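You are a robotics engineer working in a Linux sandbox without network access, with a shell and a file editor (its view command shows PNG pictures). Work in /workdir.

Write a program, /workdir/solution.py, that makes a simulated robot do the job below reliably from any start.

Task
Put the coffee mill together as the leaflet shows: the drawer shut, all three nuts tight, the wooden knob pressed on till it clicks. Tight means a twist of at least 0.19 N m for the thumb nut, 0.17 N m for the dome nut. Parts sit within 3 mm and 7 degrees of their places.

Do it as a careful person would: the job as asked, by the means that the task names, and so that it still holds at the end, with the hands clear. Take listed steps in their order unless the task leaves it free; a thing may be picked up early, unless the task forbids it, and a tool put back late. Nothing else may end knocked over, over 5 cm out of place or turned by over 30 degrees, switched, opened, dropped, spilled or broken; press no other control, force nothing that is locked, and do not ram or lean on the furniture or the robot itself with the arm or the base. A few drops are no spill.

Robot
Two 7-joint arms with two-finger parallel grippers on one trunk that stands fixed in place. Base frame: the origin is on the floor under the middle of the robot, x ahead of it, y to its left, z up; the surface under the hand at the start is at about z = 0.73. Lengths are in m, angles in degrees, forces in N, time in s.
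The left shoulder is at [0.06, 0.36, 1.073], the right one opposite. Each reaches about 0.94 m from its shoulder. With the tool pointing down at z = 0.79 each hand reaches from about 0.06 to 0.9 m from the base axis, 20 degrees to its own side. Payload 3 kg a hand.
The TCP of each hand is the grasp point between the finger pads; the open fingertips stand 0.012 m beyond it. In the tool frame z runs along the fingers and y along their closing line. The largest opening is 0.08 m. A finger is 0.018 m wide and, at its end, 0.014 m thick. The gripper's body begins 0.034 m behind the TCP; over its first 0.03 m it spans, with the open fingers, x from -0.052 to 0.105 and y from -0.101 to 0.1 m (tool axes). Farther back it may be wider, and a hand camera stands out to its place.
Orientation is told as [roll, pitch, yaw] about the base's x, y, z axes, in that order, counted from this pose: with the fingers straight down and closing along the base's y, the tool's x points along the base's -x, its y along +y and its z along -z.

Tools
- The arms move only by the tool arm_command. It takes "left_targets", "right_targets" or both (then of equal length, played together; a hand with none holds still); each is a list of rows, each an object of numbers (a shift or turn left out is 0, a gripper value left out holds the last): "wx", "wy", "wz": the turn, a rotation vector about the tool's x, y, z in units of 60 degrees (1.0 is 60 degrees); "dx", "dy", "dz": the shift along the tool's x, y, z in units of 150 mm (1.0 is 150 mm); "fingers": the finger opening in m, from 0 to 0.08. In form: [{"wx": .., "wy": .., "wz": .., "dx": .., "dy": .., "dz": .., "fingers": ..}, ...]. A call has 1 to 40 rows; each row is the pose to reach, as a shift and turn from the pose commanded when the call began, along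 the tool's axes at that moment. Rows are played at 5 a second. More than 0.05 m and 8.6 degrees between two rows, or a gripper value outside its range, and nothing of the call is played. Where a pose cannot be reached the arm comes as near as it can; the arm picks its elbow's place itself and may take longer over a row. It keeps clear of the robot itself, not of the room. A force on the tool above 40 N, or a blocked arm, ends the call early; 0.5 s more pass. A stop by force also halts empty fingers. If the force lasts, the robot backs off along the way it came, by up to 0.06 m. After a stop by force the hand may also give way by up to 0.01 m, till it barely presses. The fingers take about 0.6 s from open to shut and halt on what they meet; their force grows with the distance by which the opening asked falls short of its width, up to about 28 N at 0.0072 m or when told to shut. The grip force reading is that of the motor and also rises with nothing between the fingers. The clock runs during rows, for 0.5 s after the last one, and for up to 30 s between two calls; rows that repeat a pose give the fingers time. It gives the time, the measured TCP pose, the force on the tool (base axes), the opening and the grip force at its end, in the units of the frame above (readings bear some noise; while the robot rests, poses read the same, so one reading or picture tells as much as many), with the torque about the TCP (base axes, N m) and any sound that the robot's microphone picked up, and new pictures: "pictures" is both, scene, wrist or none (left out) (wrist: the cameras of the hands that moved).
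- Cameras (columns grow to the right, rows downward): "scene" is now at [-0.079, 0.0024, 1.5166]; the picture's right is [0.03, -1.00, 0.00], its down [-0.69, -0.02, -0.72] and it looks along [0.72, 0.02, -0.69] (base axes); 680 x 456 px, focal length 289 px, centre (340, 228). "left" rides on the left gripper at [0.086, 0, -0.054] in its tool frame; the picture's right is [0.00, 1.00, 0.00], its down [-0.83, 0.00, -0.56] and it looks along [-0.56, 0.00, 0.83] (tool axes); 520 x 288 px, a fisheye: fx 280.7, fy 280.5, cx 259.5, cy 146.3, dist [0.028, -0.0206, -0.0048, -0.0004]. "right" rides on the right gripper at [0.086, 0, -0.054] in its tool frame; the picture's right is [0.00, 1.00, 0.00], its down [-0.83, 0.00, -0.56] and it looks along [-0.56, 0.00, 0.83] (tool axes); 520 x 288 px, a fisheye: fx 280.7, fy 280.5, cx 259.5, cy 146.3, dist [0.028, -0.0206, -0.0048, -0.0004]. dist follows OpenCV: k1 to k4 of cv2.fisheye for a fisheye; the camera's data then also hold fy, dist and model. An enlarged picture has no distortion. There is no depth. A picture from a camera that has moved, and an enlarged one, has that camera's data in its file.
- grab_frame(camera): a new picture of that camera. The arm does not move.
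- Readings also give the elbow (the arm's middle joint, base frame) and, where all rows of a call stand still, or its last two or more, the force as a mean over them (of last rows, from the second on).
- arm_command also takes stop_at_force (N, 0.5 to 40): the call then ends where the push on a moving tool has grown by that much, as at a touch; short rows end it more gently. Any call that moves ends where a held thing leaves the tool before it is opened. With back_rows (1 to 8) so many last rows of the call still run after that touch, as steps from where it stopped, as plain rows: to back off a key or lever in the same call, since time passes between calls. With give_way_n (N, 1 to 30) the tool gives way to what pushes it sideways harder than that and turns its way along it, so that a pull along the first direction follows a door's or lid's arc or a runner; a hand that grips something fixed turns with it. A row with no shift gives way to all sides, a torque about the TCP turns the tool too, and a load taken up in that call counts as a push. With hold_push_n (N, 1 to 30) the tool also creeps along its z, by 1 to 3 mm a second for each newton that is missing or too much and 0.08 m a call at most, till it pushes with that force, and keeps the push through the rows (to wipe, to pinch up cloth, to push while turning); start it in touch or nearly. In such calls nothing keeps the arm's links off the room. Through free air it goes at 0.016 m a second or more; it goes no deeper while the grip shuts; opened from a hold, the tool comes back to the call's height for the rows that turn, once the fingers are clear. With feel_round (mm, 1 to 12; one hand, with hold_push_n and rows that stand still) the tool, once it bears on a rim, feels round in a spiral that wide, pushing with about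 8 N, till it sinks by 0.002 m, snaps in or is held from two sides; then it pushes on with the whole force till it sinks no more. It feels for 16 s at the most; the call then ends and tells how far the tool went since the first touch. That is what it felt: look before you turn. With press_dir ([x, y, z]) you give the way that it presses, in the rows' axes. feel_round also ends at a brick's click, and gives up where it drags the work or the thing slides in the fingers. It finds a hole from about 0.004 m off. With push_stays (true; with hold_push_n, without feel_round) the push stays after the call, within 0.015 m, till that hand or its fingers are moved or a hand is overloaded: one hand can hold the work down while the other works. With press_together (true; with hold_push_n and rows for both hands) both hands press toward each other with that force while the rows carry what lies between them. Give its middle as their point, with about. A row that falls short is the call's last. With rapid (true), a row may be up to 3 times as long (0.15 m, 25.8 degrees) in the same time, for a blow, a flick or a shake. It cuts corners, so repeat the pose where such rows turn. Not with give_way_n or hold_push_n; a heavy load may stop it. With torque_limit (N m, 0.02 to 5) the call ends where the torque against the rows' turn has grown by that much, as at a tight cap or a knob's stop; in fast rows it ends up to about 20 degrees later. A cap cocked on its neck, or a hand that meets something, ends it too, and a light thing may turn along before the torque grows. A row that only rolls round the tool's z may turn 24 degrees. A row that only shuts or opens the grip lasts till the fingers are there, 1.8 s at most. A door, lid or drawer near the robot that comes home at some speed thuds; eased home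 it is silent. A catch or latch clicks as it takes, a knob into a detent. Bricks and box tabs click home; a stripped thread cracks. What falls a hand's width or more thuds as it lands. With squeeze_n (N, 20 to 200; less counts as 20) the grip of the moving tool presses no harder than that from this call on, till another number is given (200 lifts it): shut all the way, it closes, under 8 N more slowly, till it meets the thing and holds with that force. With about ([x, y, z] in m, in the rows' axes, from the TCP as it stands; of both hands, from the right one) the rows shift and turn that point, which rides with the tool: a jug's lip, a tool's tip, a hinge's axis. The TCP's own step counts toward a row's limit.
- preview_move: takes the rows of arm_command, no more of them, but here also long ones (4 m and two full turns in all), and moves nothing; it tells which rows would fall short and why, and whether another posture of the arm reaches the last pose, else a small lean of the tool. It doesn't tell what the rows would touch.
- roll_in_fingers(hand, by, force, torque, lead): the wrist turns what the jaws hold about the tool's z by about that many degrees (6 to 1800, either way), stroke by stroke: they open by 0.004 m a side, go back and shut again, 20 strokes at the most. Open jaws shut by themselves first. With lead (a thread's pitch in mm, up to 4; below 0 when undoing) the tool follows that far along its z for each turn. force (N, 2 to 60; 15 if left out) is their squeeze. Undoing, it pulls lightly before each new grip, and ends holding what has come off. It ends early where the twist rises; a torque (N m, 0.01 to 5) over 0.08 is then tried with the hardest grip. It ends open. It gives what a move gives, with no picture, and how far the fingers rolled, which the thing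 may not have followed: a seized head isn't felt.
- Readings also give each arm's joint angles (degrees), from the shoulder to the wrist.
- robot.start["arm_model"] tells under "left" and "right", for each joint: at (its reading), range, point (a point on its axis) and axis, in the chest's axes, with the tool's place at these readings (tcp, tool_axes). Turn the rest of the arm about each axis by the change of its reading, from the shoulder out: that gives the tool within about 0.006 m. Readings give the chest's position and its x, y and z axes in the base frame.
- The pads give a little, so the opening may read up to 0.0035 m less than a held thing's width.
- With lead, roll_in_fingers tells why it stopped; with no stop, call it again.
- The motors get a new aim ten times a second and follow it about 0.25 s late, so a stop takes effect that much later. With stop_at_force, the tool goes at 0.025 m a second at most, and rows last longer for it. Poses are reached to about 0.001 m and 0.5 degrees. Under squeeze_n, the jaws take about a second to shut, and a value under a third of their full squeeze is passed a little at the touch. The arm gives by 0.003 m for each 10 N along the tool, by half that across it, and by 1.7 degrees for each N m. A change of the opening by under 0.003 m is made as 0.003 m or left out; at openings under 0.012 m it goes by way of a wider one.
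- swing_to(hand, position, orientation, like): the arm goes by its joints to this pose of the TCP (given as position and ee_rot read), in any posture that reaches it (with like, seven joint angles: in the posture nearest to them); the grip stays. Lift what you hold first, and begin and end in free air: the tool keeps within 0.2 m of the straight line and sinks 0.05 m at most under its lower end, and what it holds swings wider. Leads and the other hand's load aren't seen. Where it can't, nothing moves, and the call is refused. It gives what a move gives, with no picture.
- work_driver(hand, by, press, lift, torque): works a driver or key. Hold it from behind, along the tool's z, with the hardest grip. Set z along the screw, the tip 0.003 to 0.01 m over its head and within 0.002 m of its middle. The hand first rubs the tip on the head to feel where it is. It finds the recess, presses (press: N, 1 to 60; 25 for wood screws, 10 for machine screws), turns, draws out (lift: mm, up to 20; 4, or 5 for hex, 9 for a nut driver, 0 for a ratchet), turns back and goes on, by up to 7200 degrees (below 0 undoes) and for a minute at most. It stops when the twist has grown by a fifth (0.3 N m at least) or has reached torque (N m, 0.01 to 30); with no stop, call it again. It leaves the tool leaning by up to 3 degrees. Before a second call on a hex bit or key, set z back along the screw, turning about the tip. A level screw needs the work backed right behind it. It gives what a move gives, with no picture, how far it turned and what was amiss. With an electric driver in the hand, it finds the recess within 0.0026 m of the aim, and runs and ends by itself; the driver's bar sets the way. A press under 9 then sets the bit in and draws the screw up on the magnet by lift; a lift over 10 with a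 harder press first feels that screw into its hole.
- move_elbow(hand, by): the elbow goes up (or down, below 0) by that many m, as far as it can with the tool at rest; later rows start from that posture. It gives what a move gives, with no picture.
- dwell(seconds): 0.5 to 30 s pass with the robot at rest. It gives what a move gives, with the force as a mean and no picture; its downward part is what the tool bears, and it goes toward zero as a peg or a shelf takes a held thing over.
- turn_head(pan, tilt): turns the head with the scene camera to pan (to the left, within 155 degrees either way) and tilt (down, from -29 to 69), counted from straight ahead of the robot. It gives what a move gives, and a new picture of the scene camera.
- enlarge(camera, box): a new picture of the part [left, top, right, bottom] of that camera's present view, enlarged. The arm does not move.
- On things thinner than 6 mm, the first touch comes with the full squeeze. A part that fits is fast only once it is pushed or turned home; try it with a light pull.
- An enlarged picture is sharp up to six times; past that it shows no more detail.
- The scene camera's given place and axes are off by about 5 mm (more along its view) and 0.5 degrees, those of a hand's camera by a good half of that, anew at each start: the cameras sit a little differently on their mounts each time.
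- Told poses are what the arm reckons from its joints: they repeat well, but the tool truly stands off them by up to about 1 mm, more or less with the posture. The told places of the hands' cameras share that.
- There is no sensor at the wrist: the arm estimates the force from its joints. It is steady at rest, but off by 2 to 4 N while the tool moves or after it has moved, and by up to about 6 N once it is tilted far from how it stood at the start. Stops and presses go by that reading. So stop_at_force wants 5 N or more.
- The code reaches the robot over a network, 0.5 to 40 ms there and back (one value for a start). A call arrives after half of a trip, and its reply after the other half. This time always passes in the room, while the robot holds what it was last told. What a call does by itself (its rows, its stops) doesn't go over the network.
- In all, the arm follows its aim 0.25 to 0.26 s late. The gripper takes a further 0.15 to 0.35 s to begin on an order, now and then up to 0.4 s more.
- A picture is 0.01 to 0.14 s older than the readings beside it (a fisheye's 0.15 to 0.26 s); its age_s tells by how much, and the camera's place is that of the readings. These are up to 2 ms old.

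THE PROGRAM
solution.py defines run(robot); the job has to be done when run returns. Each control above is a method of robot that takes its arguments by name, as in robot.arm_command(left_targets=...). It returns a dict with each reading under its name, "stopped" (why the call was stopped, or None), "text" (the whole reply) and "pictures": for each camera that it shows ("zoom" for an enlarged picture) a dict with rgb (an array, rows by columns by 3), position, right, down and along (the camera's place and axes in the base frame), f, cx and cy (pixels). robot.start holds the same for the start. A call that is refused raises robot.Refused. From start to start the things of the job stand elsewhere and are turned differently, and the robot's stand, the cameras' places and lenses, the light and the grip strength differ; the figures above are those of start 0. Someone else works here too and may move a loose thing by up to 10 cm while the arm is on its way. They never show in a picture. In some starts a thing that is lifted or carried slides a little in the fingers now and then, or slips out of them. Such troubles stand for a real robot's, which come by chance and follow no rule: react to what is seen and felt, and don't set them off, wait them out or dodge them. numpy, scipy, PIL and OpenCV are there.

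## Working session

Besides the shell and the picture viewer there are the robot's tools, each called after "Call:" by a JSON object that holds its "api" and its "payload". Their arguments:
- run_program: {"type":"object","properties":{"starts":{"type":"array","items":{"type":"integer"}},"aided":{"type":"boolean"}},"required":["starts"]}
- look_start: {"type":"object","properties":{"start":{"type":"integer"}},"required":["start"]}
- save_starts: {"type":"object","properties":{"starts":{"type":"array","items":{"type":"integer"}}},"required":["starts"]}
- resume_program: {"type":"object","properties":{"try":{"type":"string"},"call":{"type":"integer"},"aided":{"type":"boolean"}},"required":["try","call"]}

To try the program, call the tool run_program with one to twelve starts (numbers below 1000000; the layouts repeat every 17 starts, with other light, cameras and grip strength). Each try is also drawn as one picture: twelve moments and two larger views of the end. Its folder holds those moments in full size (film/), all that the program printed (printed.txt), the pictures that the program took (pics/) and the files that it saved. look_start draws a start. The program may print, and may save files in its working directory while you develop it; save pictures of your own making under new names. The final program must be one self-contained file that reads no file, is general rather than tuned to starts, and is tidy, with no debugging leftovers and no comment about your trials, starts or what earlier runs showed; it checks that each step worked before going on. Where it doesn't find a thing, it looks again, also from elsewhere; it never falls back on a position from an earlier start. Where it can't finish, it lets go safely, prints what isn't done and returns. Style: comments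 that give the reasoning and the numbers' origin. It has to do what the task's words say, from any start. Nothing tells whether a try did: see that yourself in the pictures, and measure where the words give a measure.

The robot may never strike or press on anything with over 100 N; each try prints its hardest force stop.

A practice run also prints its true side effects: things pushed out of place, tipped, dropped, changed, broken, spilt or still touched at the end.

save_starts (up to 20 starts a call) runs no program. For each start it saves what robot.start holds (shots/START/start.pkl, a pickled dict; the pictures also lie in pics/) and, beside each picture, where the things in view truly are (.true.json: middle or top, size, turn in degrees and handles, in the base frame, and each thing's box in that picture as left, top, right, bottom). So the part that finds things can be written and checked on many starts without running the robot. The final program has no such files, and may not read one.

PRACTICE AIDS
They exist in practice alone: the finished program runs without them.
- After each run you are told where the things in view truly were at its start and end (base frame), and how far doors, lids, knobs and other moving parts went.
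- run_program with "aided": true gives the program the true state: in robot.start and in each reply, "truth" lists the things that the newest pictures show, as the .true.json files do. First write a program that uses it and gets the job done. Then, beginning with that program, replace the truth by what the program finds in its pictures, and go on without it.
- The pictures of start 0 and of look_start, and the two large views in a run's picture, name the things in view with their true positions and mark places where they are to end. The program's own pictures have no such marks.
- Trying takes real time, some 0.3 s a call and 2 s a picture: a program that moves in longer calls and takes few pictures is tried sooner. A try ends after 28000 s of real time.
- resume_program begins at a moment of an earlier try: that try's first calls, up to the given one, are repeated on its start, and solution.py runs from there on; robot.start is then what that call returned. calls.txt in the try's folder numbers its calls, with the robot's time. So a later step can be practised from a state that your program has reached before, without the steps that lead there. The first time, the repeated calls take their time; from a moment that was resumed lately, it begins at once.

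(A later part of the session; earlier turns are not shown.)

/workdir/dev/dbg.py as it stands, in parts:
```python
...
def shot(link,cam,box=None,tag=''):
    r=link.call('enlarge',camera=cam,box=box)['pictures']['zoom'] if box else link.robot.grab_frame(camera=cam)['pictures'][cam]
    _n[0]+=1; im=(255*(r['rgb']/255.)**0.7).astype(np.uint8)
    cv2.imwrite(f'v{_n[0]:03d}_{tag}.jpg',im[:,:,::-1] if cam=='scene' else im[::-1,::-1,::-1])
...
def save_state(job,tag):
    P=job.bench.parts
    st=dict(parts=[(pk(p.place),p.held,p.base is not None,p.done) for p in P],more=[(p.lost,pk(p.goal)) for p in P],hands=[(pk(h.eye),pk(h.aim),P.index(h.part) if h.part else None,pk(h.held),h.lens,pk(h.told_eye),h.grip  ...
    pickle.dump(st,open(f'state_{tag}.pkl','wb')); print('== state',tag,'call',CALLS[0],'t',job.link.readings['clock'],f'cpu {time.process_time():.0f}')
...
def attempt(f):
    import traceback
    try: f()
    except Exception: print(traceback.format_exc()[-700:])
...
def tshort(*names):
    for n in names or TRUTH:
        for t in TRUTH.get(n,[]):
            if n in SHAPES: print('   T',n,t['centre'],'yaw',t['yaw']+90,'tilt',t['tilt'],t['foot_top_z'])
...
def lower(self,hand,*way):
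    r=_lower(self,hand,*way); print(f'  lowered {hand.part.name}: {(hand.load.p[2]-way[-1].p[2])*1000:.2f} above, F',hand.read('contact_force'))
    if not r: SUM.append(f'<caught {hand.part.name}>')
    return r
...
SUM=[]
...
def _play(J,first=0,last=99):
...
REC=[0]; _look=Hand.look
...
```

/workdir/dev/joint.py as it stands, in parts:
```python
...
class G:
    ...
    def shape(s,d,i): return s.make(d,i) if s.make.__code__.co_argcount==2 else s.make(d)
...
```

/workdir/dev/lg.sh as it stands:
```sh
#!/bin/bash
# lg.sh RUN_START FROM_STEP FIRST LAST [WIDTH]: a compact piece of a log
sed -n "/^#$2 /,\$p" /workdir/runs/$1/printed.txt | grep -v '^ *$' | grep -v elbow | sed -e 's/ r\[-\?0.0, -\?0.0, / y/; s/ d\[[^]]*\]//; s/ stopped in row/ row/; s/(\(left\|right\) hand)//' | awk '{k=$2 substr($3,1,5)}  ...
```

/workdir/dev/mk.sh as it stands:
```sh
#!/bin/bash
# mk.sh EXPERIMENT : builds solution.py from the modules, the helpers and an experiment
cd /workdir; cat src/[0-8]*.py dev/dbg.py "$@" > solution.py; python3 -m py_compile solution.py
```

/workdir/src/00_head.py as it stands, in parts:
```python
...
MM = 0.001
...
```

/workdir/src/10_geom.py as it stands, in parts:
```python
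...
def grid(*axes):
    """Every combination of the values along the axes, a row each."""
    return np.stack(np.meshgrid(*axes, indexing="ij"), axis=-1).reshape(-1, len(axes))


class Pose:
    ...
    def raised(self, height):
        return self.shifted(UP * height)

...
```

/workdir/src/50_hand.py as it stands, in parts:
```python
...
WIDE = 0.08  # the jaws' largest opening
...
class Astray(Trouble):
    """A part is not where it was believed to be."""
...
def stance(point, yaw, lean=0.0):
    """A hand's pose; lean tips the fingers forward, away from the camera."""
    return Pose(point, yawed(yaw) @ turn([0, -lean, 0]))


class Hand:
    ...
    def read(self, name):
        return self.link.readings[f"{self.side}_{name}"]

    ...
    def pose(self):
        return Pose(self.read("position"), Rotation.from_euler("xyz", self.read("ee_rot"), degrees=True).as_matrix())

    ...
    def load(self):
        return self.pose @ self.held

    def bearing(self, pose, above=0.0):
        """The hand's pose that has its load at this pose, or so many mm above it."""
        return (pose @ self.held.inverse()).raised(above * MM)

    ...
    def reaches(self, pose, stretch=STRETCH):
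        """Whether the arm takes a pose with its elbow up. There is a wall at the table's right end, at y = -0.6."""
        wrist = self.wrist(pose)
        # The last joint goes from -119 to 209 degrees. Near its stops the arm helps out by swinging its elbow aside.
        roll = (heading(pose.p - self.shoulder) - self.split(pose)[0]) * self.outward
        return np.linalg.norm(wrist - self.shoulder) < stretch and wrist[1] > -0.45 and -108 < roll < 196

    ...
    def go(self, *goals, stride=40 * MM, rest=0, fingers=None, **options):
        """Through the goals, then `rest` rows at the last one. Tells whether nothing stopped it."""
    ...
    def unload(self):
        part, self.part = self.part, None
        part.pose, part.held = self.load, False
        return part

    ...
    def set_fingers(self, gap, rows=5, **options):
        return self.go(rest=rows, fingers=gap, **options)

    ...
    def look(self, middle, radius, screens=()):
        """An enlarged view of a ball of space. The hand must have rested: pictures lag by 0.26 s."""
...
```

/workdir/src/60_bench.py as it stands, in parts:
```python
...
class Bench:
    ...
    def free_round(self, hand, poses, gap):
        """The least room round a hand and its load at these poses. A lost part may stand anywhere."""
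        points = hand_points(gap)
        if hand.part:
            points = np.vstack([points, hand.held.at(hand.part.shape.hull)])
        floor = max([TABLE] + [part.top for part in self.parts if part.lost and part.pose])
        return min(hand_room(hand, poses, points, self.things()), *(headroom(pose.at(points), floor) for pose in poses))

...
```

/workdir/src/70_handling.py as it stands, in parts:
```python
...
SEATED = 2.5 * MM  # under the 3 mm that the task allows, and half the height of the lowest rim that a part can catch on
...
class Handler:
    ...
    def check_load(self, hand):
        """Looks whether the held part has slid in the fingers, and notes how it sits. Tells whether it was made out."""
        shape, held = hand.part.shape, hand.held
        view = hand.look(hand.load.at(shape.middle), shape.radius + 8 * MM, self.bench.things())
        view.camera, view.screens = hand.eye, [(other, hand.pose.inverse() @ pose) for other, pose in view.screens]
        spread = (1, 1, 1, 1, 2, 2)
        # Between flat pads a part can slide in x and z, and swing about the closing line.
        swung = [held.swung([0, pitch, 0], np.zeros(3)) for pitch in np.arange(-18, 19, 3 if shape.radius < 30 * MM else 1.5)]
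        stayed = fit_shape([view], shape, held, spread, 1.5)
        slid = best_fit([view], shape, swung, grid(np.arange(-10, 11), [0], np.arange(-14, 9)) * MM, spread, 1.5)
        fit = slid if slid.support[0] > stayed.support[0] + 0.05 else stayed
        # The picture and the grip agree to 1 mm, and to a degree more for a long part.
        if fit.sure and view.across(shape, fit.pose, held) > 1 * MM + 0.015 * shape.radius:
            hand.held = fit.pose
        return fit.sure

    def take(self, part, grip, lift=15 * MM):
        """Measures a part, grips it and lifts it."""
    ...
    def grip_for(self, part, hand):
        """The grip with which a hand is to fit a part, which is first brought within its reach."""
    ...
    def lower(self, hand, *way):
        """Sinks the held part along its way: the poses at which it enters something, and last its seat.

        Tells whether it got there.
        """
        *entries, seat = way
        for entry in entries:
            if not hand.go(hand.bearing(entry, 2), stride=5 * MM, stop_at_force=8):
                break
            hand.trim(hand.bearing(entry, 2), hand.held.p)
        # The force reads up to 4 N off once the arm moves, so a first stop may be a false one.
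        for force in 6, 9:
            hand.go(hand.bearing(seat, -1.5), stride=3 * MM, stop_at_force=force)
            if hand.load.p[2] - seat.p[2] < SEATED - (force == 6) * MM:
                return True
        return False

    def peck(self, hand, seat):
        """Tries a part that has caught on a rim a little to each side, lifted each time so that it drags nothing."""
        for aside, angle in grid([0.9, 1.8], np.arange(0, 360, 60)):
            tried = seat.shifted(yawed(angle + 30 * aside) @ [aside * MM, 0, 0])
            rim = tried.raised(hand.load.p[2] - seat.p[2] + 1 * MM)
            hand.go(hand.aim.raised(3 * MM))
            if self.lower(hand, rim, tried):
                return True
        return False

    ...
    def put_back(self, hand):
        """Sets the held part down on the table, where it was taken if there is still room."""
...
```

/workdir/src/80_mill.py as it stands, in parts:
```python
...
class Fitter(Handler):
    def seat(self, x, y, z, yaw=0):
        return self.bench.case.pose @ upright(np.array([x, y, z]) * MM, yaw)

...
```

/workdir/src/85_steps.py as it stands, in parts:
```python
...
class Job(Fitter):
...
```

```bash
cd /workdir; dev/lg.sh 044_start9 9 1 60 170; for s in 2 4 7 9 1; do echo == $s; grep -h "lowered" runs/044_start$s/printed.txt | cut -c1-70 | tr '\n' ';' | sed 's/  lowered //g; s/ above, F / /g'; echo; done
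```

```text
#9 fitting the brass bush
  fit[101] case (653.38,32.04,729.34 y-6.25]) sup[0.69, 0.79]
  fit[103] hopper (654.11,32.46,814.79 y38.85]) sup[0.82, 0.8]
  fit[105] cone (653.41,31.98,793.16 y1.78]) sup[0.91, 0.87]
  take brass bush right t1112 (631.35,-110.09,749.00 y68.62])
  fit[107] bush (631.27,-110.46,729.93 y0.0]) sup[0.98, 0.99]
  taken gap 0.0211 36.4
  fit[110] case (653.56,32.10,729.40 y-6.22]) sup[0.84]
  load[111] brass bush seen d [0.3, -0.24, 0.21] [-0.91, 1.03, 0.04] [0.97, 0.96] across 0.75   gap 0.0207
  STOP r t1153 (653.40,33.10,879.10 r[0.0, 0.1, 30.3]) F[1.6, 0.9, 0.4] T[-0.13, 0.05, 0.33] gap 0.0207 36.6 row 3 : the force on the tool changed by as much as was asked
  lowered brass bush: 3.13 above, F [-0.4, 1.2, 7.9]
  STOP r t1161 (654.40,33.40,880.80 r[0.2, 0.5, 29.8]) F[0.2, -0.5, 0.6] T[0.13, 0.18, 0.14] gap 0.0207 36.4 row 3 : the force on the tool changed by as much as was asked
  STOP r t1162 (654.60,33.00,880.80 y29.8]) F[0.4, -0.6, -0.4] T[0.11, 0.06, 0.15] gap 0.0207 36.2 row 3 : the force on the tool changed by as much as was asked; the comm
  lowered brass bush: 4.93 above, F [0.4, -0.6, -0.4]
  STOP r t1165 (654.00,33.10,880.90 y30.3]) F[0.0, -1.5, -0.2] T[0.21, 0.24, 0.24] gap 0.0207 36.0 row 4 : the force on the tool changed by as much as was asked; the comm
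  STOP r t1166 (653.90,33.40,881.00 r[-0.2, 0.5, 29.9]) F[0.3, -1.8, 0.6] T[0.16, 0.22, 0.32] gap 0.0207 35.5 row 3 : the force on the tool changed by as much as was aske
  lowered brass bush: 5.12 above, F [0.3, -1.8, 0.6]
  STOP r t1171 (652.60,32.70,881.10 r[0.2, 0.2, 29.9]) F[-0.6, -0.6, 1.2] T[-0.12, 0.03, 0.17] gap 0.0207 36.8 row 4 : the force on the tool changed by as much as was ask
  STOP r t1172 (653.00,32.80,881.10 r[0.1, 0.1, 30.3]) F[-0.8, -0.5, 0.4] T[-0.01, -0.15, 0.33] gap 0.0207 36.0 row 3 : the force on the tool changed by as much as was as
  lowered brass bush: 5.23 above, F [-0.8, -0.5, 0.4]
  STOP r t1179 (652.90,32.10,880.90 r[-0.2, 0.3, 29.9]) F[0.0, -0.3, 0.0] T[-0.01, 0.01, 0.22] gap 0.0207 36.4 row 4 : the force on the tool changed by as much as was ask
  lowered brass bush: 2.63 above, F [-1.3, 0.4, 7.1]
  STOP r t1188 (655.40,30.50,878.40 r[-0.1, 0.2, 29.9]) F[0.5, 1.3, -1.4] T[-0.11, -0.06, 0.18] gap 0.0207 36.0 row 3 : the force on the tool changed by as much as was as
  lowered brass bush: 2.43 above, F [1.5, -0.3, 5.5]
  fit[112] bush (648.01,29.18,862.47 y-38.8]) sup[0.41]
  fit[113] case (655.03,29.92,729.39 y-6.23]) sup[0.79, 0.96]
  fit[115] bush (655.91,30.94,859.55 y-38.78]) sup[0.81, 0.8]
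Trying again: the brass bush was not where it should be.
  RECOVER t1200 call 688
   T brass bush [0.656, 0.031, 0.866] yaw -63.0 tilt 2 [0.859, 0.873]
  fit[117] case (654.79,30.06,729.38 y-6.26]) sup[0.75, 0.85]
  fit[119] bush (655.70,31.10,859.42 y-38.81]) sup[0.9, 0.79]
  fit[120] case (654.86,29.97,729.40 y-6.24]) sup[0.69, 0.81]
  fit[122] cone (655.85,30.82,793.36 y1.79]) sup[0.85, 0.84]
  fit[124] bush (656.16,31.11,858.81 y-38.79]) sup[0.92]
   T brass bush [0.656, 0.031, 0.866] yaw -63.0 tilt 2 [0.859, 0.873]
   T mill case [0.655, 0.03, 0.78] yaw -6.0 tilt 0 [0.73, 0.831]
== state 9 call 707 t 1221.2 cpu 145
#10 fitting the setting ring
  fit[125] case (654.96,30.24,729.35 y-6.24]) sup[0.71, 0.85]
  fit[127] cone (655.83,31.04,793.23 y1.8]) sup[0.83, 0.83]
  take setting ring right t1230 (701.69,-180.73,743.50 y30.61])
  fit[129] setting (701.68,-181.21,730.27 y-0.0]) sup[0.77, 0.82]
  taken gap 0.0324 36.1
  fit[132] case (655.10,29.84,729.42 y-6.22]) sup[0.83]
  load[133] setting ring seen d [0.17, -0.08, -0.11] [0.14, 0.17, 0.0] [0.76, 0.76] across 0.15   gap 0.0324
  STOP r t1268 (656.90,31.30,885.30 r[0.3, 0.0, 30.2]) F[0.1, 0.3, 0.3] T[0.06, 0.15, 0.25] gap 0.0324 35.9 row 8 : the force on the tool changed by as much as was asked;
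  lowered setting ring: 2.03 above, F [0.8, -0.7, 6.1]
  fit[134] setting (656.22,30.82,871.86 y-0.7]) sup[0.77]
   T setting ring [0.656, 0.031, 0.876] yaw 12.0 tilt 0 [0.872, 0.88]
   T mill case [0.655, 0.03, 0.78] yaw -6.0 tilt 0 [0.73, 0.831]
== state 10 call 745 t 1273.0 cpu 147
#11 fitting the steel collar
  fit[135] case (655.01,30.15,729.27 y-6.27]) sup[0.87, 0.81]
  fit[137] cone (655.89,30.82,793.12 y1.76]) sup[0.81, 0.81]
  take steel collar right t1280 (743.08,-297.26,743.50 y-39.75])
  fit[139] collar (743.47,-297.35,729.86 y-0.0]) sup[0.92, 0.99]
  taken gap 0.0172 36.6
  fit[142] case (654.95,30.08,729.45 y-6.21]) sup[0.85]
  load[143] steel collar seen d [1.44, -0.18, -0.24] [-0.23, 0.1, 0.01] [0.99, 0.99] across 0.81   gap 0.0172
== 2
case: -0.19 [-0.3, 0.0, -2.2];ring burr: 1.42 [0.4, 1.6, 0.5];cone burr: 0.73 [0.0, 0.5, 3.7];hopper: 1.42 [-2.9, -1.6, 6.6];thumb nut: 0.14 [-0.8, 0.8, 1.7];thumb nut: 0.57 [-2.4, 1.0, 6.2];brass bush: 0.62 [0.1, -0.7, 1.5];setting ring: -0.36 [0.6, 1.2, 3.0];steel collar: -0.45 [-0.2, 1.5, 2.9];crank: -0.35 [1.1, 0.4, 2.7];dome nut: -0.13 [-0.4, -0.4, 2.9];wooden knob: -2.49 [-0.4, 0.8, -0.3];
== 4
case: -0.18 [-1.4, -0.1, -4.7];ring burr: 0.72 [-1.6, 1.2, 3.9];cone burr: 0.56 [-1.4, 0.7, -1.2];hopper: 0.91 [2.0, 1.2, 0.4];thumb nut: 0.79 [0.1, 0.5, -0.2];thumb nut: 0.47 [-0.7, 1.9, 3.8];brass bush: -0.11 [-1.8, 1.1, 2.7];setting ring: 0.02 [-1.6, 0.0, 2.3];steel collar: -0.14 [-0.2, 1.4, 1.8];crank: -1.62 [-0.9, 2.1, -0.7];dome nut: -0.46 [0.6, 0.6, 2.2];wooden knob: -1.98 [-1.2, -0.1, -0.8];
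== 7
case: -0.22 [2.3, 0.0, -3.2];ring burr: 0.34 [-0.5, -3.5, 2.3];cone burr: 0.41 [-0.2, -1.0, 3.3];hopper: 0.42 [1.3, -0.7, -1.5];thumb nut: 0.12 [0.2, 1.9, 1.7];thumb nut: 0.47 [0.6, 2.0, 1.9];brass bush: -0.04 [0.2, -1.0, 3.3];brass bush: -0.21 [-0.5, -1.5, 2.6];setting ring: 0.02 [0.0, -0.5, 1.2];steel collar: -0.04 [0.6, -2.0, 4.2];crank: -0.61 [-0.6, -0.4, 1.2];dome nut: 0.12 [1.2, -0.4, 3.3];dome nut: -0.73 [0.6, -0.7, -0.2];wooden knob: -0.13 [0.4, -0.5, 4.2];wooden knob: -1.64 [-1.0, -1.1, -0.1];
== 9
case: -0.25 [0.3, 0.2, -1.2];ring burr: 0.25 [1.1, 0.5, 1.0];cone burr: 0.25 [0.1, -0.7, 2.6];hopper: 0.18 [1.5, 0.0, -1.1];hopper: 0.74 [2.8, -0.3, 4.8];thumb nut: 0.19 [-0.3, 0.4, 3.1];thumb nut: 0.30 [0.1, 0.8, 4.0];brass bush: 3.13 [-0.4, 1.2, 7.9];brass bush: 4.93 [0.4, -0.6, -0.4];brass bush: 5.12 [0.3, -1.8, 0.6];brass bush: 5.23 [-0.8, -0.5, 0.4];brass bush: 2.63 [-1.3, 0.4, 7.1];brass bush: 2.43 [1.5, -0.3, 5.5];setting ring: 2.03 [0.8, -0.7, 6.1];steel collar: 1.44 [0.2, -0.3, 4.9];crank: 1.02 [0.2, -0.3, 2.1];dome nut: 0.07 [-0.7, 0.0, 1.5];wooden knob: 3.47 [-2.8, 0.2, -0.5];wooden knob: -2.35 [-0.9, 0.3, 1.5];
== 1
case: -0.40 [-0.3, -2.2, -2.3];ring burr: 0.37 [0.2, -0.9, 2.0];cone burr: 0.46 [-0.9, -1.3, 2.5];hopper: 0.92 [0.9, 0.7, 3.0];thumb nut: 0.13 [1.1, 1.3, 1.9];thumb nut: 0.68 [-0.7, 1.3, 5.7];brass bush: 0.33 [-2.1, 0.0, 2.4];setting ring: 0.03 [1.2, -1.0, 1.8];steel collar: -0.16 [-0.7, -0.1, 4.3];crank: 0.06 [0.9, -2.5, 1.5];
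```

```bash
cd /workdir; python3 - <<'E'
import re
p='src/70_handling.py'; s=open(p).read()
old=s[s.index("        # The force reads up to 4 N off once the arm moves, so a first stop may be a false one.\n"):s.index("    def peck(")]
new='''
        def short():
            return hand.load.p[2] - seat.p[2]

        # The force reads up to 4 N off once the arm moves, so a first stop may be a false one.
        for force in 6, 9:
            if short() > 1.5 * MM:
                hand.go(hand.bearing(seat, -1.5), stride=3 * MM, stop_at_force=force)
        # A bush that has entered its bore may bind there; a push fit takes up to 25 N.
        for force in (13, 19, 25) if hand.part is self.bench.bush else ():
            if 1.5 * MM < short() < 4 * MM:
                hand.go(rest=8, hold_push_n=force)
        return short() < SEATED

'''
s=s.replace(old,new)
s=s.replace("np.arange(-18, 19, 3 if shape.radius < 30 * MM else 1.5)","np.arange(-27, 28, 3 if shape.radius < 30 * MM else 1.5)")
s=s.replace("grid(np.arange(-10, 11), [0], np.arange(-14, 9)) * MM","grid(np.arange(-13, 14), [0], np.arange(-16, 9)) * MM")
open(p,'w').write(s)
E
grep -h "SLID\|UNSURE" runs/0[34]*/printed.txt | cut -c1-150
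cat > dev/x21.py <<'E'
def topple(J,part,hand):
    J.take(part,J.grip_for(part,hand))
    up=hand.aim.raised(0.012 if part is not J.bench.cone_burr else 0.0)
    for lean in (-45,45,-35,35):
        t=up@stance([0,0,0],0,lean)
        if hand.reaches(t) and J.bench.free_round(hand,[t],WIDE)>0.003: break
    else: t=up
    hand.go(t,rest=2); hand.unload(); hand.set_fingers(min(WIDE,hand.gap+0.04),6); hand.go(hand.aim.raised(0.06),rest=4)
    shot(J.link,'scene',[200,130,500,330],'toppled'); hand.look(part.pose.p,0.1); print('TOPPLED',part.name,'lean',lean); tshort(part.name)
def regain(J,part,hand):
    first=[1]
    def step():
        if first: first.pop(); raise Astray(part)
        J.take(part,J.grip_for(part,hand)); J.put_back(hand)
    try: J.attempt(step); SUM.append('OK '+part.name)
    except Exception as e:
        import traceback; print(traceback.format_exc()[-600:]); SUM.append('FAILED '+part.name+repr(e)); attempt(J.withdraw)
    tshort(part.name)
def run(robot):
    KEEP[0]=0; J=Job(robot); B=J.bench
    if not _play(J,0,2): return
    REC[0]=1
    L=[(B.cone_burr,J.right),(B.thumb_nuts[0],J.left),(B.knob,J.right),(B.dome_nut,J.right),(B.bush,J.right),(B.collar,J.right),(B.thumb_nuts[1],J.left)]
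    k=int(abs(robot.start['left_position'][0])*1e4)%7
    for i in range(3):
        part,hand=L[(k+2*i)%7]
        print(f'#{20+i} topple',part.name)
        try: J.attempt(lambda:topple(J,part,hand))
        except Trouble as e: print('no topple',e); continue
        save_state(J,f't{i}')
        regain(J,part,hand)
    print(' '*3000); print('SUMMARY',' '.join(SUM))
E
dev/mk.sh dev/x21.py
```

```text
  load[16] drawer (-36.51,-51.98,-27.08 r[-0.19, 15.0, 0.02]) seen d [-0.49, 0.39, -0.73] [0.45, -0.28, -0.12] [0.77, 0.79, 0.8] SLID gap 0.0048
  load[144] brass bush (-0.38,0.00,-19.22 r[-0.04, 0.09, -21.6]) seen d [1.29, -0.09, -0.82] [-0.09, -1.05, -0.0] [0.92, 0.92, 0.93] SLID gap 0.0209
  load[16] drawer (-35.98,-52.05,-27.76 r[-0.15, 15.0, 0.16]) seen d [0.41, 0.16, -1.18] [-0.01, -0.4, -0.25] [0.77, 0.77, 0.83] SLID gap 0.0046
  load[74] thumb nut (0.38,0.04,-22.90 r[0.06, -0.13, 21.4]) seen d [-1.06, -0.19, 0.57] [-0.75, 1.1, -0.01] [0.89, 0.84, 0.91] SLID gap 0.0236
  load[16] drawer (-35.44,-51.94,-27.34 r[-0.08, 15.0, 0.06]) seen d [-0.95, 0.19, -1.23] [-0.07, 1.32, -0.28] [0.68, 0.81, 0.84] across 4.89 SLID gap
  load[105] thumb nut (0.20,0.00,-23.76 r[0.07, 0.19, 21.0]) seen d [1.26, 0.08, 4.08] [0.08, -14.87, -0.08] [0.51, 0.66, 0.67] across 5.28 SLID gap 0
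  load[107] thumb nut (1.46,0.08,-19.68 r[-5.28, -13.71, 21.55]) seen d [5.42, -0.3, -1.17] [-0.52, -10.71, 0.04] [0.62, 0.7, 0.7] across 3.21 SLID ga
  load[212] wooden knob seen d [-10.5, -0.5, 3.56] [-0.53, 17.17, 0.58] [0.57, 0.75] across 6.90 SLID  gap 0.0255
  load[193] wooden knob seen d [6.53, -0.03, 5.9] [0.05, -18.33, 0.09] [0.88, 0.94] across 10.12 SLID  gap 0.0257
```

Call:
{"api": "run_program", "payload": {"starts": [0,5,6,8,10,11,13,15], "aided": true}}

```text
start 0: the program ran to its end; ended at 851 s after 551 calls; force stops 0; side effects: none; picture: runs/045_start0/film.png
truly, at the start (base frame, m): mill case middle [0.783, -0.041, 0.78], turned -117.0 degrees; mill drawer middle [0.632, 0.194, 0.753], turned -83.0 degrees; ring burr middle [0.616, -0.068, 0.742], turned -84.0 degrees; cone burr middle [0.604, -0.199, 0.787], turned -89.0 degrees; copper hopper middle [0.818, 0.169, 0.753], turned -71.0 degrees; brass bush middle [0.634, -0.135, 0.736], turned -117.0 degrees; setting ring middle [0.693, -0.293, 0.734], turned -83.0 degrees; steel collar middle [0.605, -0.297, 0.735], turned -72.0 degrees; crank middle [0.747, -0.256, 0.743], turned -93.0 degrees; thumb nut middle [0.596, 0.309, 0.741], turned -80.0 degrees; thumb nut middle [0.763, 0.297, 0.741], turned -89.0 degrees; dome nut middle [0.779, -0.36, 0.741], turned -83.0 degrees; wooden knob middle [0.927, -0.17, 0.75], turned -80.0 degrees
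truly, at the end (base frame, m): mill case middle [0.653, 0.09, 0.78], turned -90.0 degrees; mill drawer middle [0.632, 0.089, 0.763], turned -90.0 degrees; ring burr middle [0.616, -0.068, 0.742], turned -84.0 degrees; cone burr middle [0.604, -0.199, 0.787], turned -89.0 degrees; copper hopper middle [0.818, 0.169, 0.753], turned -71.0 degrees; brass bush middle [0.634, -0.135, 0.736], turned -117.0 degrees; setting ring middle [0.693, -0.293, 0.734], turned -83.0 degrees; steel collar middle [0.605, -0.297, 0.735], turned -72.0 degrees; crank middle [0.747, -0.256, 0.743], turned -93.0 degrees; thumb nut middle [0.564, 0.301, 0.741], turned -27.0 degrees; thumb nut middle [0.565, 0.241, 0.741], turned 117.0 degrees; dome nut middle [0.769, -0.352, 0.743], turned -99.0 degrees; wooden knob middle [0.927, -0.17, 0.75], turned -80.0 degrees; black lead middle [0.656, 0.534, 0.732]; black plug middle [0.778, 0.486, 0.736], turned -90.0 degrees
                                                                                                                                                                                                                                                                                                                                                                                                                                                                                                                                                                                                                                                                                                                                                                                                                                                                                                                                                                                                                                                                                                                                                                                                                                                                                                                                                                                                                                                                                                 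                                                                                                                                                                                                                                                                                                                                                                                                                                                                                                                               
SUMMARY #0:0 #1:106 #2:170 [the thumb nut was not where it should be] [the thumb nut was not where it should be] <slid thumb nut> OK thumb nut [the thumb nut was not where it should be] OK thumb nut [the dome nut was not where it should be] [a hand did not get where it was sent] [the dome nut was not where it should be] [a hand did not get where it was sent] [the dome nut was not where it should be] [a hand did not get where it was sent] [the dome nut was not where it should be] FAILED dome nutTrouble('a hand did not get where it was sent')

start 5: the program ran to its end; ended at 952 s after 601 calls; force stops 0; side effects: none; picture: runs/045_start5/film.png
truly, at the start (base frame, m): mill case middle [0.775, -0.037, 0.78], turned -120.0 degrees; mill drawer middle [0.642, 0.166, 0.753], turned -96.0 degrees; ring burr middle [0.607, -0.11, 0.742], turned -57.0 degrees; cone burr middle [0.587, -0.228, 0.787], turned -87.0 degrees; copper hopper middle [0.824, 0.18, 0.753], turned -92.0 degrees; brass bush middle [0.687, -0.174, 0.736], turned -111.0 degrees; setting ring middle [0.692, -0.291, 0.734], turned -79.0 degrees; steel collar middle [0.64, -0.321, 0.735], turned -129.0 degrees; crank middle [0.803, -0.218, 0.743], turned -105.0 degrees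; thumb nut middle [0.633, 0.284, 0.741], turned -103.0 degrees; thumb nut middle [0.687, 0.282, 0.741], turned -97.0 degrees; dome nut middle [0.775, -0.326, 0.741], turned -82.0 degrees; wooden knob middle [0.895, -0.26, 0.75], turned -68.0 degrees
truly, at the end (base frame, m): mill case middle [0.655, 0.05, 0.78], turned -90.0 degrees; mill drawer middle [0.634, 0.049, 0.763], turned -90.0 degrees; ring burr middle [0.607, -0.11, 0.742], turned -57.0 degrees; cone burr middle [0.587, -0.228, 0.787], turned -87.0 degrees; copper hopper middle [0.824, 0.18, 0.753], turned -92.0 degrees; brass bush middle [0.687, -0.174, 0.736], turned -111.0 degrees; setting ring middle [0.692, -0.291, 0.734], turned -79.0 degrees; steel collar middle [0.624, -0.318, 0.735], turned -123.0 degrees; crank middle [0.803, -0.218, 0.743], turned -105.0 degrees; thumb nut middle [0.684, 0.198, 0.741], turned -124.0 degrees; thumb nut middle [0.687, 0.282, 0.741], turned -97.0 degrees; dome nut middle [0.77, -0.339, 0.742], turned -58.0 degrees; wooden knob middle [0.895, -0.26, 0.75], turned -68.0 degrees; black lead middle [0.656, 0.534, 0.732]; black plug middle [0.778, 0.486, 0.736], turned -90.0 degrees
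                                                                                                                                                                                                                                                                                                                                                                                                                                                                                                                                                                                                                                                                                                                                                                                                                                                                                                                                                                                                                                                                                                                                                                                                                                                                                                                                                                                                                                                                                                                                                                                                                                                                                                                                                           
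SUMMARY #0:0 #1:107 #2:177 [the drawer caught on the case] [the case was not where it should be] [the drawer caught on the case] [the case was not where it should be] [the drawer caught on the case] [the case was not where it should be] [the drawer caught on the case] [the thumb nut was not where it should be] [the thumb nut was not where it should be] [the thumb nut was not where it should be] [the thumb nut was not where it should be] [the thumb nut was not where it should be] [the thumb nut was not where it should be] [the thumb nut was not where it should be] FAILED thumb nutAstray('the thumb nut was not where it should be') [the dome nut was not where it should be] [a hand did not get where it was sent] <slid dome nut> OK dome nut [the steel collar was not where it should be] OK steel collar

start 6: the program ran to its end; ended at 709 s after 466 calls; force stops 0; side effects: none; picture: runs/045_start6/film.png
truly, at the start (base frame, m): mill case middle [0.765, -0.021, 0.78], turned -109.0 degrees; mill drawer middle [0.655, 0.171, 0.753], turned -73.0 degrees; ring burr middle [0.637, -0.182, 0.742], turned -108.0 degrees; cone burr middle [0.606, -0.284, 0.787], turned -123.0 degrees; copper hopper middle [0.882, 0.216, 0.753], turned -80.0 degrees; brass bush middle [0.623, -0.059, 0.736], turned -59.0 degrees; setting ring middle [0.734, -0.316, 0.734], turned -90.0 degrees; steel collar middle [0.69, -0.331, 0.735], turned -119.0 degrees; crank middle [0.818, -0.215, 0.743], turned -91.0 degrees; thumb nut middle [0.675, 0.346, 0.741], turned -87.0 degrees; thumb nut middle [0.783, 0.164, 0.741], turned -91.0 degrees; dome nut middle [0.821, -0.304, 0.741], turned -79.0 degrees; wooden knob middle [0.759, -0.243, 0.75], turned -78.0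 degrees
truly, at the end (base frame, m): mill case middle [0.632, 0.081, 0.78], turned -90.0 degrees; mill drawer middle [0.611, 0.08, 0.763], turned -90.0 degrees; ring burr middle [0.637, -0.182, 0.742], turned -108.0 degrees; cone burr middle [0.627, -0.278, 0.739], turned -59.0 degrees; copper hopper middle [0.882, 0.216, 0.753], turned -80.0 degrees; brass bush middle [0.623, -0.059, 0.736], turned -59.0 degrees; setting ring middle [0.734, -0.318, 0.734], turned -91.0 degrees; steel collar middle [0.67, -0.335, 0.735], turned -108.0 degrees; crank middle [0.818, -0.215, 0.743], turned -91.0 degrees; thumb nut middle [0.675, 0.346, 0.741], turned -87.0 degrees; thumb nut middle [0.783, 0.164, 0.741], turned -91.0 degrees; dome nut middle [0.821, -0.304, 0.741], turned -79.0 degrees; wooden knob middle [0.79, -0.29, 0.742], turned -159.0 degrees; black lead middle [0.656, 0.534, 0.732]; black plug middle [0.778, 0.486, 0.736], turned -90.0 degrees
                                                                                                                                                                                                                                                                                                                                                                                                                                                                                                                                                                                                                                                                                                                                                                                                                                                                                                                                                                                                                                                                                                                                                                                                                                                                                                                                                                                                                                                                                       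                                                                                              
SUMMARY #0:0 #1:108 #2:180 [the steel collar was not where it should be] OK steel collar [the cone burr was not where it should be] [a hand did not get where it was sent] <slid cone burr> [the cone burr was not where it should be] [a hand did not get where it was sent] <slid cone burr> [the cone burr was not where it should be] [a hand did not get where it was sent] <slid cone burr> [the cone burr was not where it should be] FAILED cone burrTrouble('a hand did not get where it was sent') <slid cone burr> [the wooden knob was not where it should be] [the wooden knob has fallen where no hand can raise it] [the wooden knob has fallen where no hand can raise it] [the wooden knob has fallen where no hand can raise it] [the wooden knob has fallen where no hand can raise it] [the wooden knob has fallen where no hand can raise it] [the wooden knob has fallen where no hand can raise it] FAILED wooden knobTrouble('the wooden knob has fallen where no hand can raise it')

start 8: the program ran to its end; ended at 1005 s after 636 calls; force stops 0; side effects: none; picture: runs/045_start8/film.png
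truly, at the start (base frame, m): mill case middle [0.773, -0.038, 0.78], turned -119.0 degrees; mill drawer middle [0.645, 0.192, 0.753], turned -73.0 degrees; ring burr middle [0.577, -0.094, 0.742], turned -96.0 degrees; cone burr middle [0.601, -0.308, 0.787], turned -106.0 degrees; copper hopper middle [0.823, 0.252, 0.753], turned -86.0 degrees; brass bush middle [0.754, -0.226, 0.736], turned -117.0 degrees; setting ring middle [0.661, -0.27, 0.734], turned -102.0 degrees; steel collar middle [0.681, -0.343, 0.735], turned -64.0 degrees; crank middle [0.809, -0.252, 0.743], turned -79.0 degrees; thumb nut middle [0.657, 0.346, 0.741], turned -114.0 degrees; thumb nut middle [0.735, 0.322, 0.741], turned -107.0 degrees; dome nut middle [0.853, -0.345, 0.741], turned -69.0 degrees; wooden knob middle [0.899, -0.19, 0.75], turned -116.0 degrees
truly, at the end (base frame, m): mill case middle [0.682, 0.07, 0.78], turned -90.0 degrees; mill drawer middle [0.661, 0.07, 0.763], turned -90.0 degrees; ring burr middle [0.577, -0.094, 0.742], turned -96.0 degrees; cone burr middle [0.63, -0.328, 0.744], turned -71.0 degrees; copper hopper middle [0.823, 0.252, 0.753], turned -86.0 degrees; brass bush middle [0.754, -0.226, 0.736], turned -117.0 degrees; setting ring middle [0.661, -0.27, 0.734], turned -102.0 degrees; steel collar middle [0.672, -0.322, 0.735], turned -62.0 degrees; crank middle [0.809, -0.252, 0.743], turned -79.0 degrees; thumb nut middle [0.657, 0.346, 0.741], turned -114.0 degrees; thumb nut middle [0.735, 0.322, 0.741], turned -107.0 degrees; dome nut middle [0.795, -0.37, 0.743], turned 148.0 degrees; wooden knob middle [0.899, -0.19, 0.75], turned -116.0 degrees; black lead middle [0.656, 0.534, 0.732]; black plug middle [0.778, 0.486, 0.736],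 turned -90.0 degrees
                                                                                                                                                                                                                                                                                                                                                                                                                                                                                                                                                                                                                                                                                                                                                                                                                                                                                                                                                                                                                                                                                                                                                                                                                                                                                                                                                                                                                                                                                                                                                                                                                                                                                                                                                    
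SUMMARY #0:0 #1:110 #2:171 <slid drawer> [the drawer caught on the case] [the case was not where it should be] [the drawer caught on the case] [the case was not where it should be] <slid drawer> [the dome nut was not where it should be] [a hand did not get where it was sent] [the dome nut was not where it should be] [a hand did not get where it was sent] <slid dome nut> OK dome nut [the steel collar was not where it should be] OK steel collar [the cone burr was not where it should be] [the cone burr was not where it should be] [the cone burr was not where it should be] [the cone burr was not where it should be] [the cone burr was not where it should be] [the cone burr was not where it should be] [the cone burr was not where it should be] FAILED cone burrAstray('the cone burr was not where it should be')

start 10: the program ran to its end; ended at 787 s after 522 calls; force stops 0; side effects: none; picture: runs/045_start10/film.png
truly, at the start (base frame, m): mill case middle [0.783, -0.021, 0.78], turned -60.0 degrees; mill drawer middle [0.634, 0.161, 0.753], turned -87.0 degrees; ring burr middle [0.585, -0.147, 0.742], turned -80.0 degrees; cone burr middle [0.629, -0.306, 0.787], turned -62.0 degrees; copper hopper middle [0.846, 0.23, 0.753], turned -78.0 degrees; brass bush middle [0.697, -0.199, 0.736], turned -72.0 degrees; setting ring middle [0.609, -0.238, 0.734], turned -121.0 degrees; steel collar middle [0.692, -0.379, 0.735], turned -81.0 degrees; crank middle [0.811, -0.232, 0.743], turned -85.0 degrees; thumb nut middle [0.747, 0.304, 0.741], turned -107.0 degrees; thumb nut middle [0.753, 0.229, 0.741], turned -121.0 degrees; dome nut middle [0.765, -0.326, 0.741], turned -87.0 degrees; wooden knob middle [0.758, -0.248, 0.75], turned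 -76.0 degrees
truly, at the end (base frame, m): 
                                                                                                                                                                                                                                                                                                                                                                                                                                                                                                                                                                                                                                                                                                                                                                                                                                                                                                                                                                                                                                                                                                                                                                                                                                                                                                                                                                                                                                                                                                                                                                                                                                                                                                                                                                                                                                                                                                                                                                                     
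SUMMARY #0:0 [the drawer was not where it should be] #1:212 #2:279 [the dome nut was not where it should be] OK dome nut [the steel collar was not where it should be] OK steel collar [the cone burr was not where it should be] [a hand did not get where it was sent] <slid cone burr> [the cone burr was not where it should be] [a hand did not get where it was sent] <slid cone burr> [the cone burr was not where it should be] [a hand did not get where it was sent] <slid cone burr> [the cone burr was not where it should be] FAILED cone burrAstray('the cone burr was not where it should be')

start 11: the program ran to its end; ended at 725 s after 486 calls; force stops 0; side effects: none; picture: runs/045_start11/film.png
truly, at the start (base frame, m): mill case middle [0.769, -0.039, 0.78], turned -80.0 degrees; mill drawer middle [0.652, 0.134, 0.753], turned -98.0 degrees; ring burr middle [0.586, -0.2, 0.742], turned -98.0 degrees; cone burr middle [0.586, -0.268, 0.787], turned -117.0 degrees; copper hopper middle [0.82, 0.176, 0.753], turned -84.0 degrees; brass bush middle [0.671, -0.171, 0.736], turned -54.0 degrees; setting ring middle [0.587, -0.126, 0.734], turned -89.0 degrees; steel collar middle [0.736, -0.339, 0.735], turned -74.0 degrees; crank middle [0.785, -0.2, 0.743], turned -75.0 degrees; thumb nut middle [0.622, 0.34, 0.741], turned -118.0 degrees; thumb nut middle [0.726, 0.244, 0.741], turned -109.0 degrees; dome nut middle [0.858, -0.316, 0.741], turned -63.0 degrees; wooden knob middle [0.849, -0.263, 0.75], turned -61.0 degrees; black plug middle [0.778, 0.486, 0.736], turned -90.0 degrees; black lead middle [0.656, 0.534, 0.732]
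truly, at the end (base frame, m): mill case middle [0.651, 0.029, 0.78], turned -90.0 degrees; mill drawer middle [0.63, 0.029, 0.763], turned -90.0 degrees; ring burr middle [0.585, -0.2, 0.742], turned -98.0 degrees; cone burr middle [0.588, -0.23, 0.739], turned 114.0 degrees; copper hopper middle [0.82, 0.176, 0.753], turned -84.0 degrees; brass bush middle [0.657, -0.174, 0.736], turned -52.0 degrees; setting ring middle [0.587, -0.126, 0.734], turned -89.0 degrees; steel collar middle [0.736, -0.339, 0.735], turned -74.0 degrees; crank middle [0.785, -0.2, 0.743], turned -75.0 degrees; thumb nut middle [0.622, 0.34, 0.741], turned -118.0 degrees; thumb nut middle [0.726, 0.244, 0.741], turned -109.0 degrees; dome nut middle [0.858, -0.316, 0.741], turned -63.0 degrees; wooden knob middle [0.716, -0.208, 0.743], turned 102.0 degrees; black lead middle [0.656, 0.534, 0.732]; leaflet middle [1.053, -0.004, 0.863], turned -76.0 degrees; black plug middle [0.778, 0.486, 0.736], turned -90.0 degrees
                                                                                                                                                                                                                                                                                                                                                                                                                                                                                                                                                                                                                                                                                                                                                                                                                                                                                                                                                                                                                                                                                                                                                                                                                                                                                                                                                                                                                                        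                                                                                                                                                 
SUMMARY #0:0 #1:103 #2:172 [the cone burr was not where it should be] [the cone burr has fallen where no hand can raise it] [the cone burr has fallen where no hand can raise it] [the cone burr has fallen where no hand can raise it] [the cone burr has fallen where no hand can raise it] [the cone burr has fallen where no hand can raise it] [the cone burr has fallen where no hand can raise it] FAILED cone burrTrouble('the cone burr has fallen where no hand can raise it') [the wooden knob was not where it should be] [a hand did not get where it was sent] <slid wooden knob> [the wooden knob was not where it should be] [a hand did not get where it was sent] <slid wooden knob> [the wooden knob was not where it should be] [a hand did not get where it was sent] <slid wooden knob> [the wooden knob was not where it should be] FAILED wooden knobTrouble('a hand did not get where it was sent') <slid wooden knob> [the brass bush was not where it should be] OK brass bush

start 13: the program ran to its end; ended at 640 s after 412 calls; force stops 0; side effects: none; picture: runs/045_start13/film.png
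truly, at the start (base frame, m): mill case middle [0.743, -0.024, 0.78], turned -76.0 degrees; mill drawer middle [0.672, 0.19, 0.753], turned -82.0 degrees; ring burr middle [0.587, -0.15, 0.742], turned -115.0 degrees; cone burr middle [0.621, -0.281, 0.787], turned -82.0 degrees; copper hopper middle [0.868, 0.214, 0.753], turned -68.0 degrees; brass bush middle [0.712, -0.143, 0.736], turned -88.0 degrees; setting ring middle [0.678, -0.215, 0.734], turned -99.0 degrees; steel collar middle [0.731, -0.311, 0.735], turned -107.0 degrees; crank middle [0.765, -0.22, 0.743], turned -82.0 degrees; thumb nut middle [0.756, 0.329, 0.741], turned -104.0 degrees; thumb nut middle [0.618, 0.31, 0.741], turned -109.0 degrees; dome nut middle [0.691, -0.384, 0.741], turned -103.0 degrees; wooden knob middle [0.875, -0.109, 0.75], turned -56.0 degrees
truly, at the end (base frame, m): mill case middle [0.65, 0.03, 0.78], turned -90.0 degrees; mill drawer middle [0.629, 0.03, 0.763], turned -90.0 degrees; ring burr middle [0.587, -0.15, 0.742], turned -115.0 degrees; cone burr middle [0.645, -0.254, 0.742], turned -48.0 degrees; copper hopper middle [0.868, 0.214, 0.753], turned -68.0 degrees; brass bush middle [0.712, -0.143, 0.736], turned -88.0 degrees; setting ring middle [0.688, -0.204, 0.734], turned -95.0 degrees; steel collar middle [0.731, -0.31, 0.735], turned -107.0 degrees; crank middle [0.765, -0.22, 0.743], turned -82.0 degrees; thumb nut middle [0.756, 0.329, 0.741], turned -104.0 degrees; thumb nut middle [0.618, 0.31, 0.741], turned -109.0 degrees; dome nut middle [0.718, -0.359, 0.741], turned 34.0 degrees; wooden knob middle [0.875, -0.109, 0.75], turned -56.0 degrees; black lead middle [0.656, 0.534, 0.732]; black plug middle [0.778, 0.486, 0.736], turned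 -90.0 degrees
                                                                                                                                                                                                                                                                                                                                                                                                                                                                                                                                                                                                                                                                                                                                                                                                                                                                                                                                                                                                                                                                                                                                                                                                                                                                                                                                                                                                                                                                                                                                                                                                                                                                                                                                                                                                                                                                                                                                                                                                                                                                    
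SUMMARY #0:0 #1:108 #2:175 [the dome nut was not where it should be] OK dome nut [the steel collar was not where it should be] OK steel collar [the cone burr was not where it should be] [the cone burr was not where it should be] [the cone burr was not where it should be] [the cone burr was not where it should be] [the cone burr was not where it should be] [the cone burr was not where it should be] [the cone burr was not where it should be] FAILED cone burrAstray('the cone burr was not where it should be')

start 15: the program ran to its end; ended at 672 s after 448 calls; force stops 0; side effects: none; picture: runs/045_start15/film.png
truly, at the start (base frame, m): mill case middle [0.785, 0.012, 0.78], turned -89.0 degrees; mill drawer middle [0.661, 0.169, 0.753], turned -92.0 degrees; ring burr middle [0.631, -0.159, 0.742], turned -71.0 degrees; cone burr middle [0.645, -0.338, 0.787], turned -79.0 degrees; copper hopper middle [0.833, 0.21, 0.753], turned -97.0 degrees; brass bush middle [0.759, -0.093, 0.736], turned -109.0 degrees; setting ring middle [0.713, -0.262, 0.734], turned -68.0 degrees; steel collar middle [0.722, -0.352, 0.735], turned -103.0 degrees; crank middle [0.792, -0.224, 0.743], turned -114.0 degrees; thumb nut middle [0.606, 0.298, 0.741], turned -95.0 degrees; thumb nut middle [0.698, 0.326, 0.741], turned -65.0 degrees; dome nut middle [0.795, -0.338, 0.741], turned -121.0 degrees; wooden knob middle [0.902, -0.199, 0.75], turned -71.0 degrees
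truly, at the end (base frame, m): mill case middle [0.651, 0.041, 0.78], turned -90.0 degrees; mill drawer middle [0.63, 0.042, 0.763], turned -90.0 degrees; ring burr middle [0.631, -0.159, 0.742], turned -71.0 degrees; cone burr middle [0.631, -0.36, 0.787], turned -176.0 degrees; copper hopper middle [0.833, 0.21, 0.753], turned -97.0 degrees; brass bush middle [0.759, -0.093, 0.736], turned -109.0 degrees; setting ring middle [0.713, -0.262, 0.734], turned -68.0 degrees; steel collar middle [0.722, -0.352, 0.735], turned -103.0 degrees; crank middle [0.792, -0.224, 0.743], turned -114.0 degrees; thumb nut middle [0.606, 0.298, 0.741], turned -95.0 degrees; thumb nut middle [0.698, 0.326, 0.741], turned -65.0 degrees; dome nut middle [0.795, -0.338, 0.741], turned -121.0 degrees; wooden knob middle [0.56, -0.181, 0.75], turned 105.0 degrees; black lead middle [0.656, 0.534, 0.732]; black plug middle [0.778, 0.486, 0.736], turned -90.0 degrees
                                                                                                                                                                                                                                                                                                                                                                                                                                                                                                                                                                                                                                                                                                                                                                                                                                                                                                                                                                                                                                                                                                                                                                                                                                                                                                                                                                                                                                                                                               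                                                                                                                                                                                                                                                                                                                                                                                                                                                                                                                                                                                                                                                                           
SUMMARY #0:0 #1:110 #2:178 [the steel collar was not where it should be] OK steel collar [the cone burr was not where it should be] [the cone burr was not where it should be] [the cone burr was not where it should be] [the cone burr was not where it should be] [a hand did not get where it was sent] <slid cone burr> <caught cone burr> OK cone burr [the wooden knob was not where it should be] OK wooden knob
```

```bash
cd /workdir; dev/lg.sh 045_start5 0 1 62 175
```

```text
#0 finding the parts
  survey t15 ['cone burr 5 tilt 0', 'brass bush 4 tilt 0', 'setting ring 5 tilt 0', 'steel collar 4 tilt 0', 'dome nut 5 tilt 0', 'wooden knob 4 tilt 0']
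  fit[5] drawer (596.07,167.76,736.61 y-5.55]) sup[0.86]
  fit[6] drawer (594.72,171.39,736.66 y-5.55]) sup[0.95]
  fit[7] drawer (598.68,172.78,736.53 y-5.51]) sup[0.9]
  fit[8] drawer (600.70,169.67,736.83 y-5.4]) sup[0.89]
  fit[9] drawer (596.81,173.03,736.12 y-5.52]) sup[0.95]
  fit[10] drawer (597.52,170.12,730.00 r[0.01, 0.0, -5.55]) sup[0.8, 0.96, 0.77, 0.87, 0.92] mount (0.10,-0.20,0.23 r[-0.05, -0.05, 0.04])
  fit[11] ring (609.67,-113.17,728.62 y-0.0]) sup[0.97]
  fit[12] ring (610.89,-108.34,728.19 y0.0]) sup[0.97]
  fit[13] ring (606.10,-106.20,728.17 y0.0]) sup[0.94]
  fit[14] ring (603.58,-110.69,728.09 y0.0]) sup[0.97]
  fit[15] ring (607.97,-105.36,727.02 y0.0]) sup[0.95]
== state 0 call 52 t 107.3 cpu 52
#1 setting up the case
  take drawer left t107 (631.13,219.20,766.00 r[0.0, -15.0, -5.71])
  fit[17] drawer (598.22,170.12,730.00 y-5.56]) sup[0.8, 0.86, 0.87]
  fit[19] drawer (597.78,170.15,729.67 y-5.55]) sup[0.81]
  taken gap 0.0047 29.0
  take case right t140 (753.25,-76.17,819.00 y-29.81])
  fit[20] case (775.16,-37.28,729.65 y-29.87]) sup[0.86, 0.79, 0.87]
  taken gap 0.0486 29.1
  load[23] case seen d [-0.02, 0.3, 0.04] [-0.44, 0.23, -0.19] [0.87, 0.87] across 1.34   gap 0.0486
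  lowered case: -0.47 above, F [-0.3, 1.0, -1.5]
   T mill case [0.65, 0.05, 0.78] yaw 0.0 tilt 0 [0.73, 0.831]
== state 1 call 89 t 176.8 cpu 61
#2 shutting the drawer in the case
  fit[24] case (650.25,50.06,729.86 y0.0]) sup[0.65, 0.76]
  load[26] drawer seen d [-0.27, 0.2, -0.62] [0.16, -0.53, -0.03] [0.81, 0.8] across 1.22   gap 0.0047
  fit[27] case (650.83,50.05,728.51 y-0.07]) sup[0.76]
  fit[28] case (656.84,51.42,728.26 y-7.59]) sup[0.9]
Trying again: the drawer caught on the case.
  RECOVER t203 call 106
  fit[30] case (654.65,51.58,728.25 y-7.15]) sup[0.31, 0.33]
  fit[31] case (656.02,54.68,728.22 y-4.67]) sup[0.28, 0.5]
Trying again: the case was not where it should be.
  RECOVER t214 call 116
   T mill case [0.65, 0.05, 0.78] yaw 0.0 tilt 0 [0.73, 0.831]
  survey t263 []
  fit[37] case (650.32,49.96,729.87 y-0.06]) sup[0.65, 0.75]
  load[39] drawer seen d [-0.28, 0.19, -0.65] [0.16, -0.51, -0.03] [0.8, 0.8] across 1.25   gap 0.0047
  fit[40] case (650.29,50.36,728.67 y-0.58]) sup[0.71]
  fit[41] case (655.05,44.86,728.42 y-5.62]) sup[0.91]
Trying again: the drawer caught on the case.
  RECOVER t304 call 159
  fit[43] case (647.45,44.07,728.41 y-5.78]) sup[0.32, 0.54]
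  fit[44] case (653.55,46.98,728.40 y-3.01]) sup[0.41, 0.56]
Trying again: the case was not where it should be.
  RECOVER t316 call 169
   T mill case [0.651, 0.05, 0.78] yaw 0.0 tilt 0 [0.73, 0.831]
  survey t333 []
  fit[48] case (650.99,49.79,729.80 y-0.09]) sup[0.66, 0.74]
  load[50] drawer seen d [-0.29, 0.2, -0.62] [0.18, -0.48, -0.01] [0.82, 0.81] across 1.26   gap 0.0047
  fit[51] case (650.45,50.53,728.69 y-0.69]) sup[0.67]
  fit[52] case (657.26,52.43,728.27 y-6.02]) sup[0.88]
Trying again: the drawer caught on the case.
  RECOVER t370 call 201
  fit[54] case (654.19,50.86,728.26 y-4.98]) sup[0.35, 0.33]
  fit[55] case (656.79,54.43,728.23 y-4.55]) sup[0.27, 0.47]
Trying again: the case was not where it should be.
  RECOVER t382 call 211
   T mill case [0.651, 0.05, 0.78] yaw 0.0 tilt 0 [0.73, 0.831]
```

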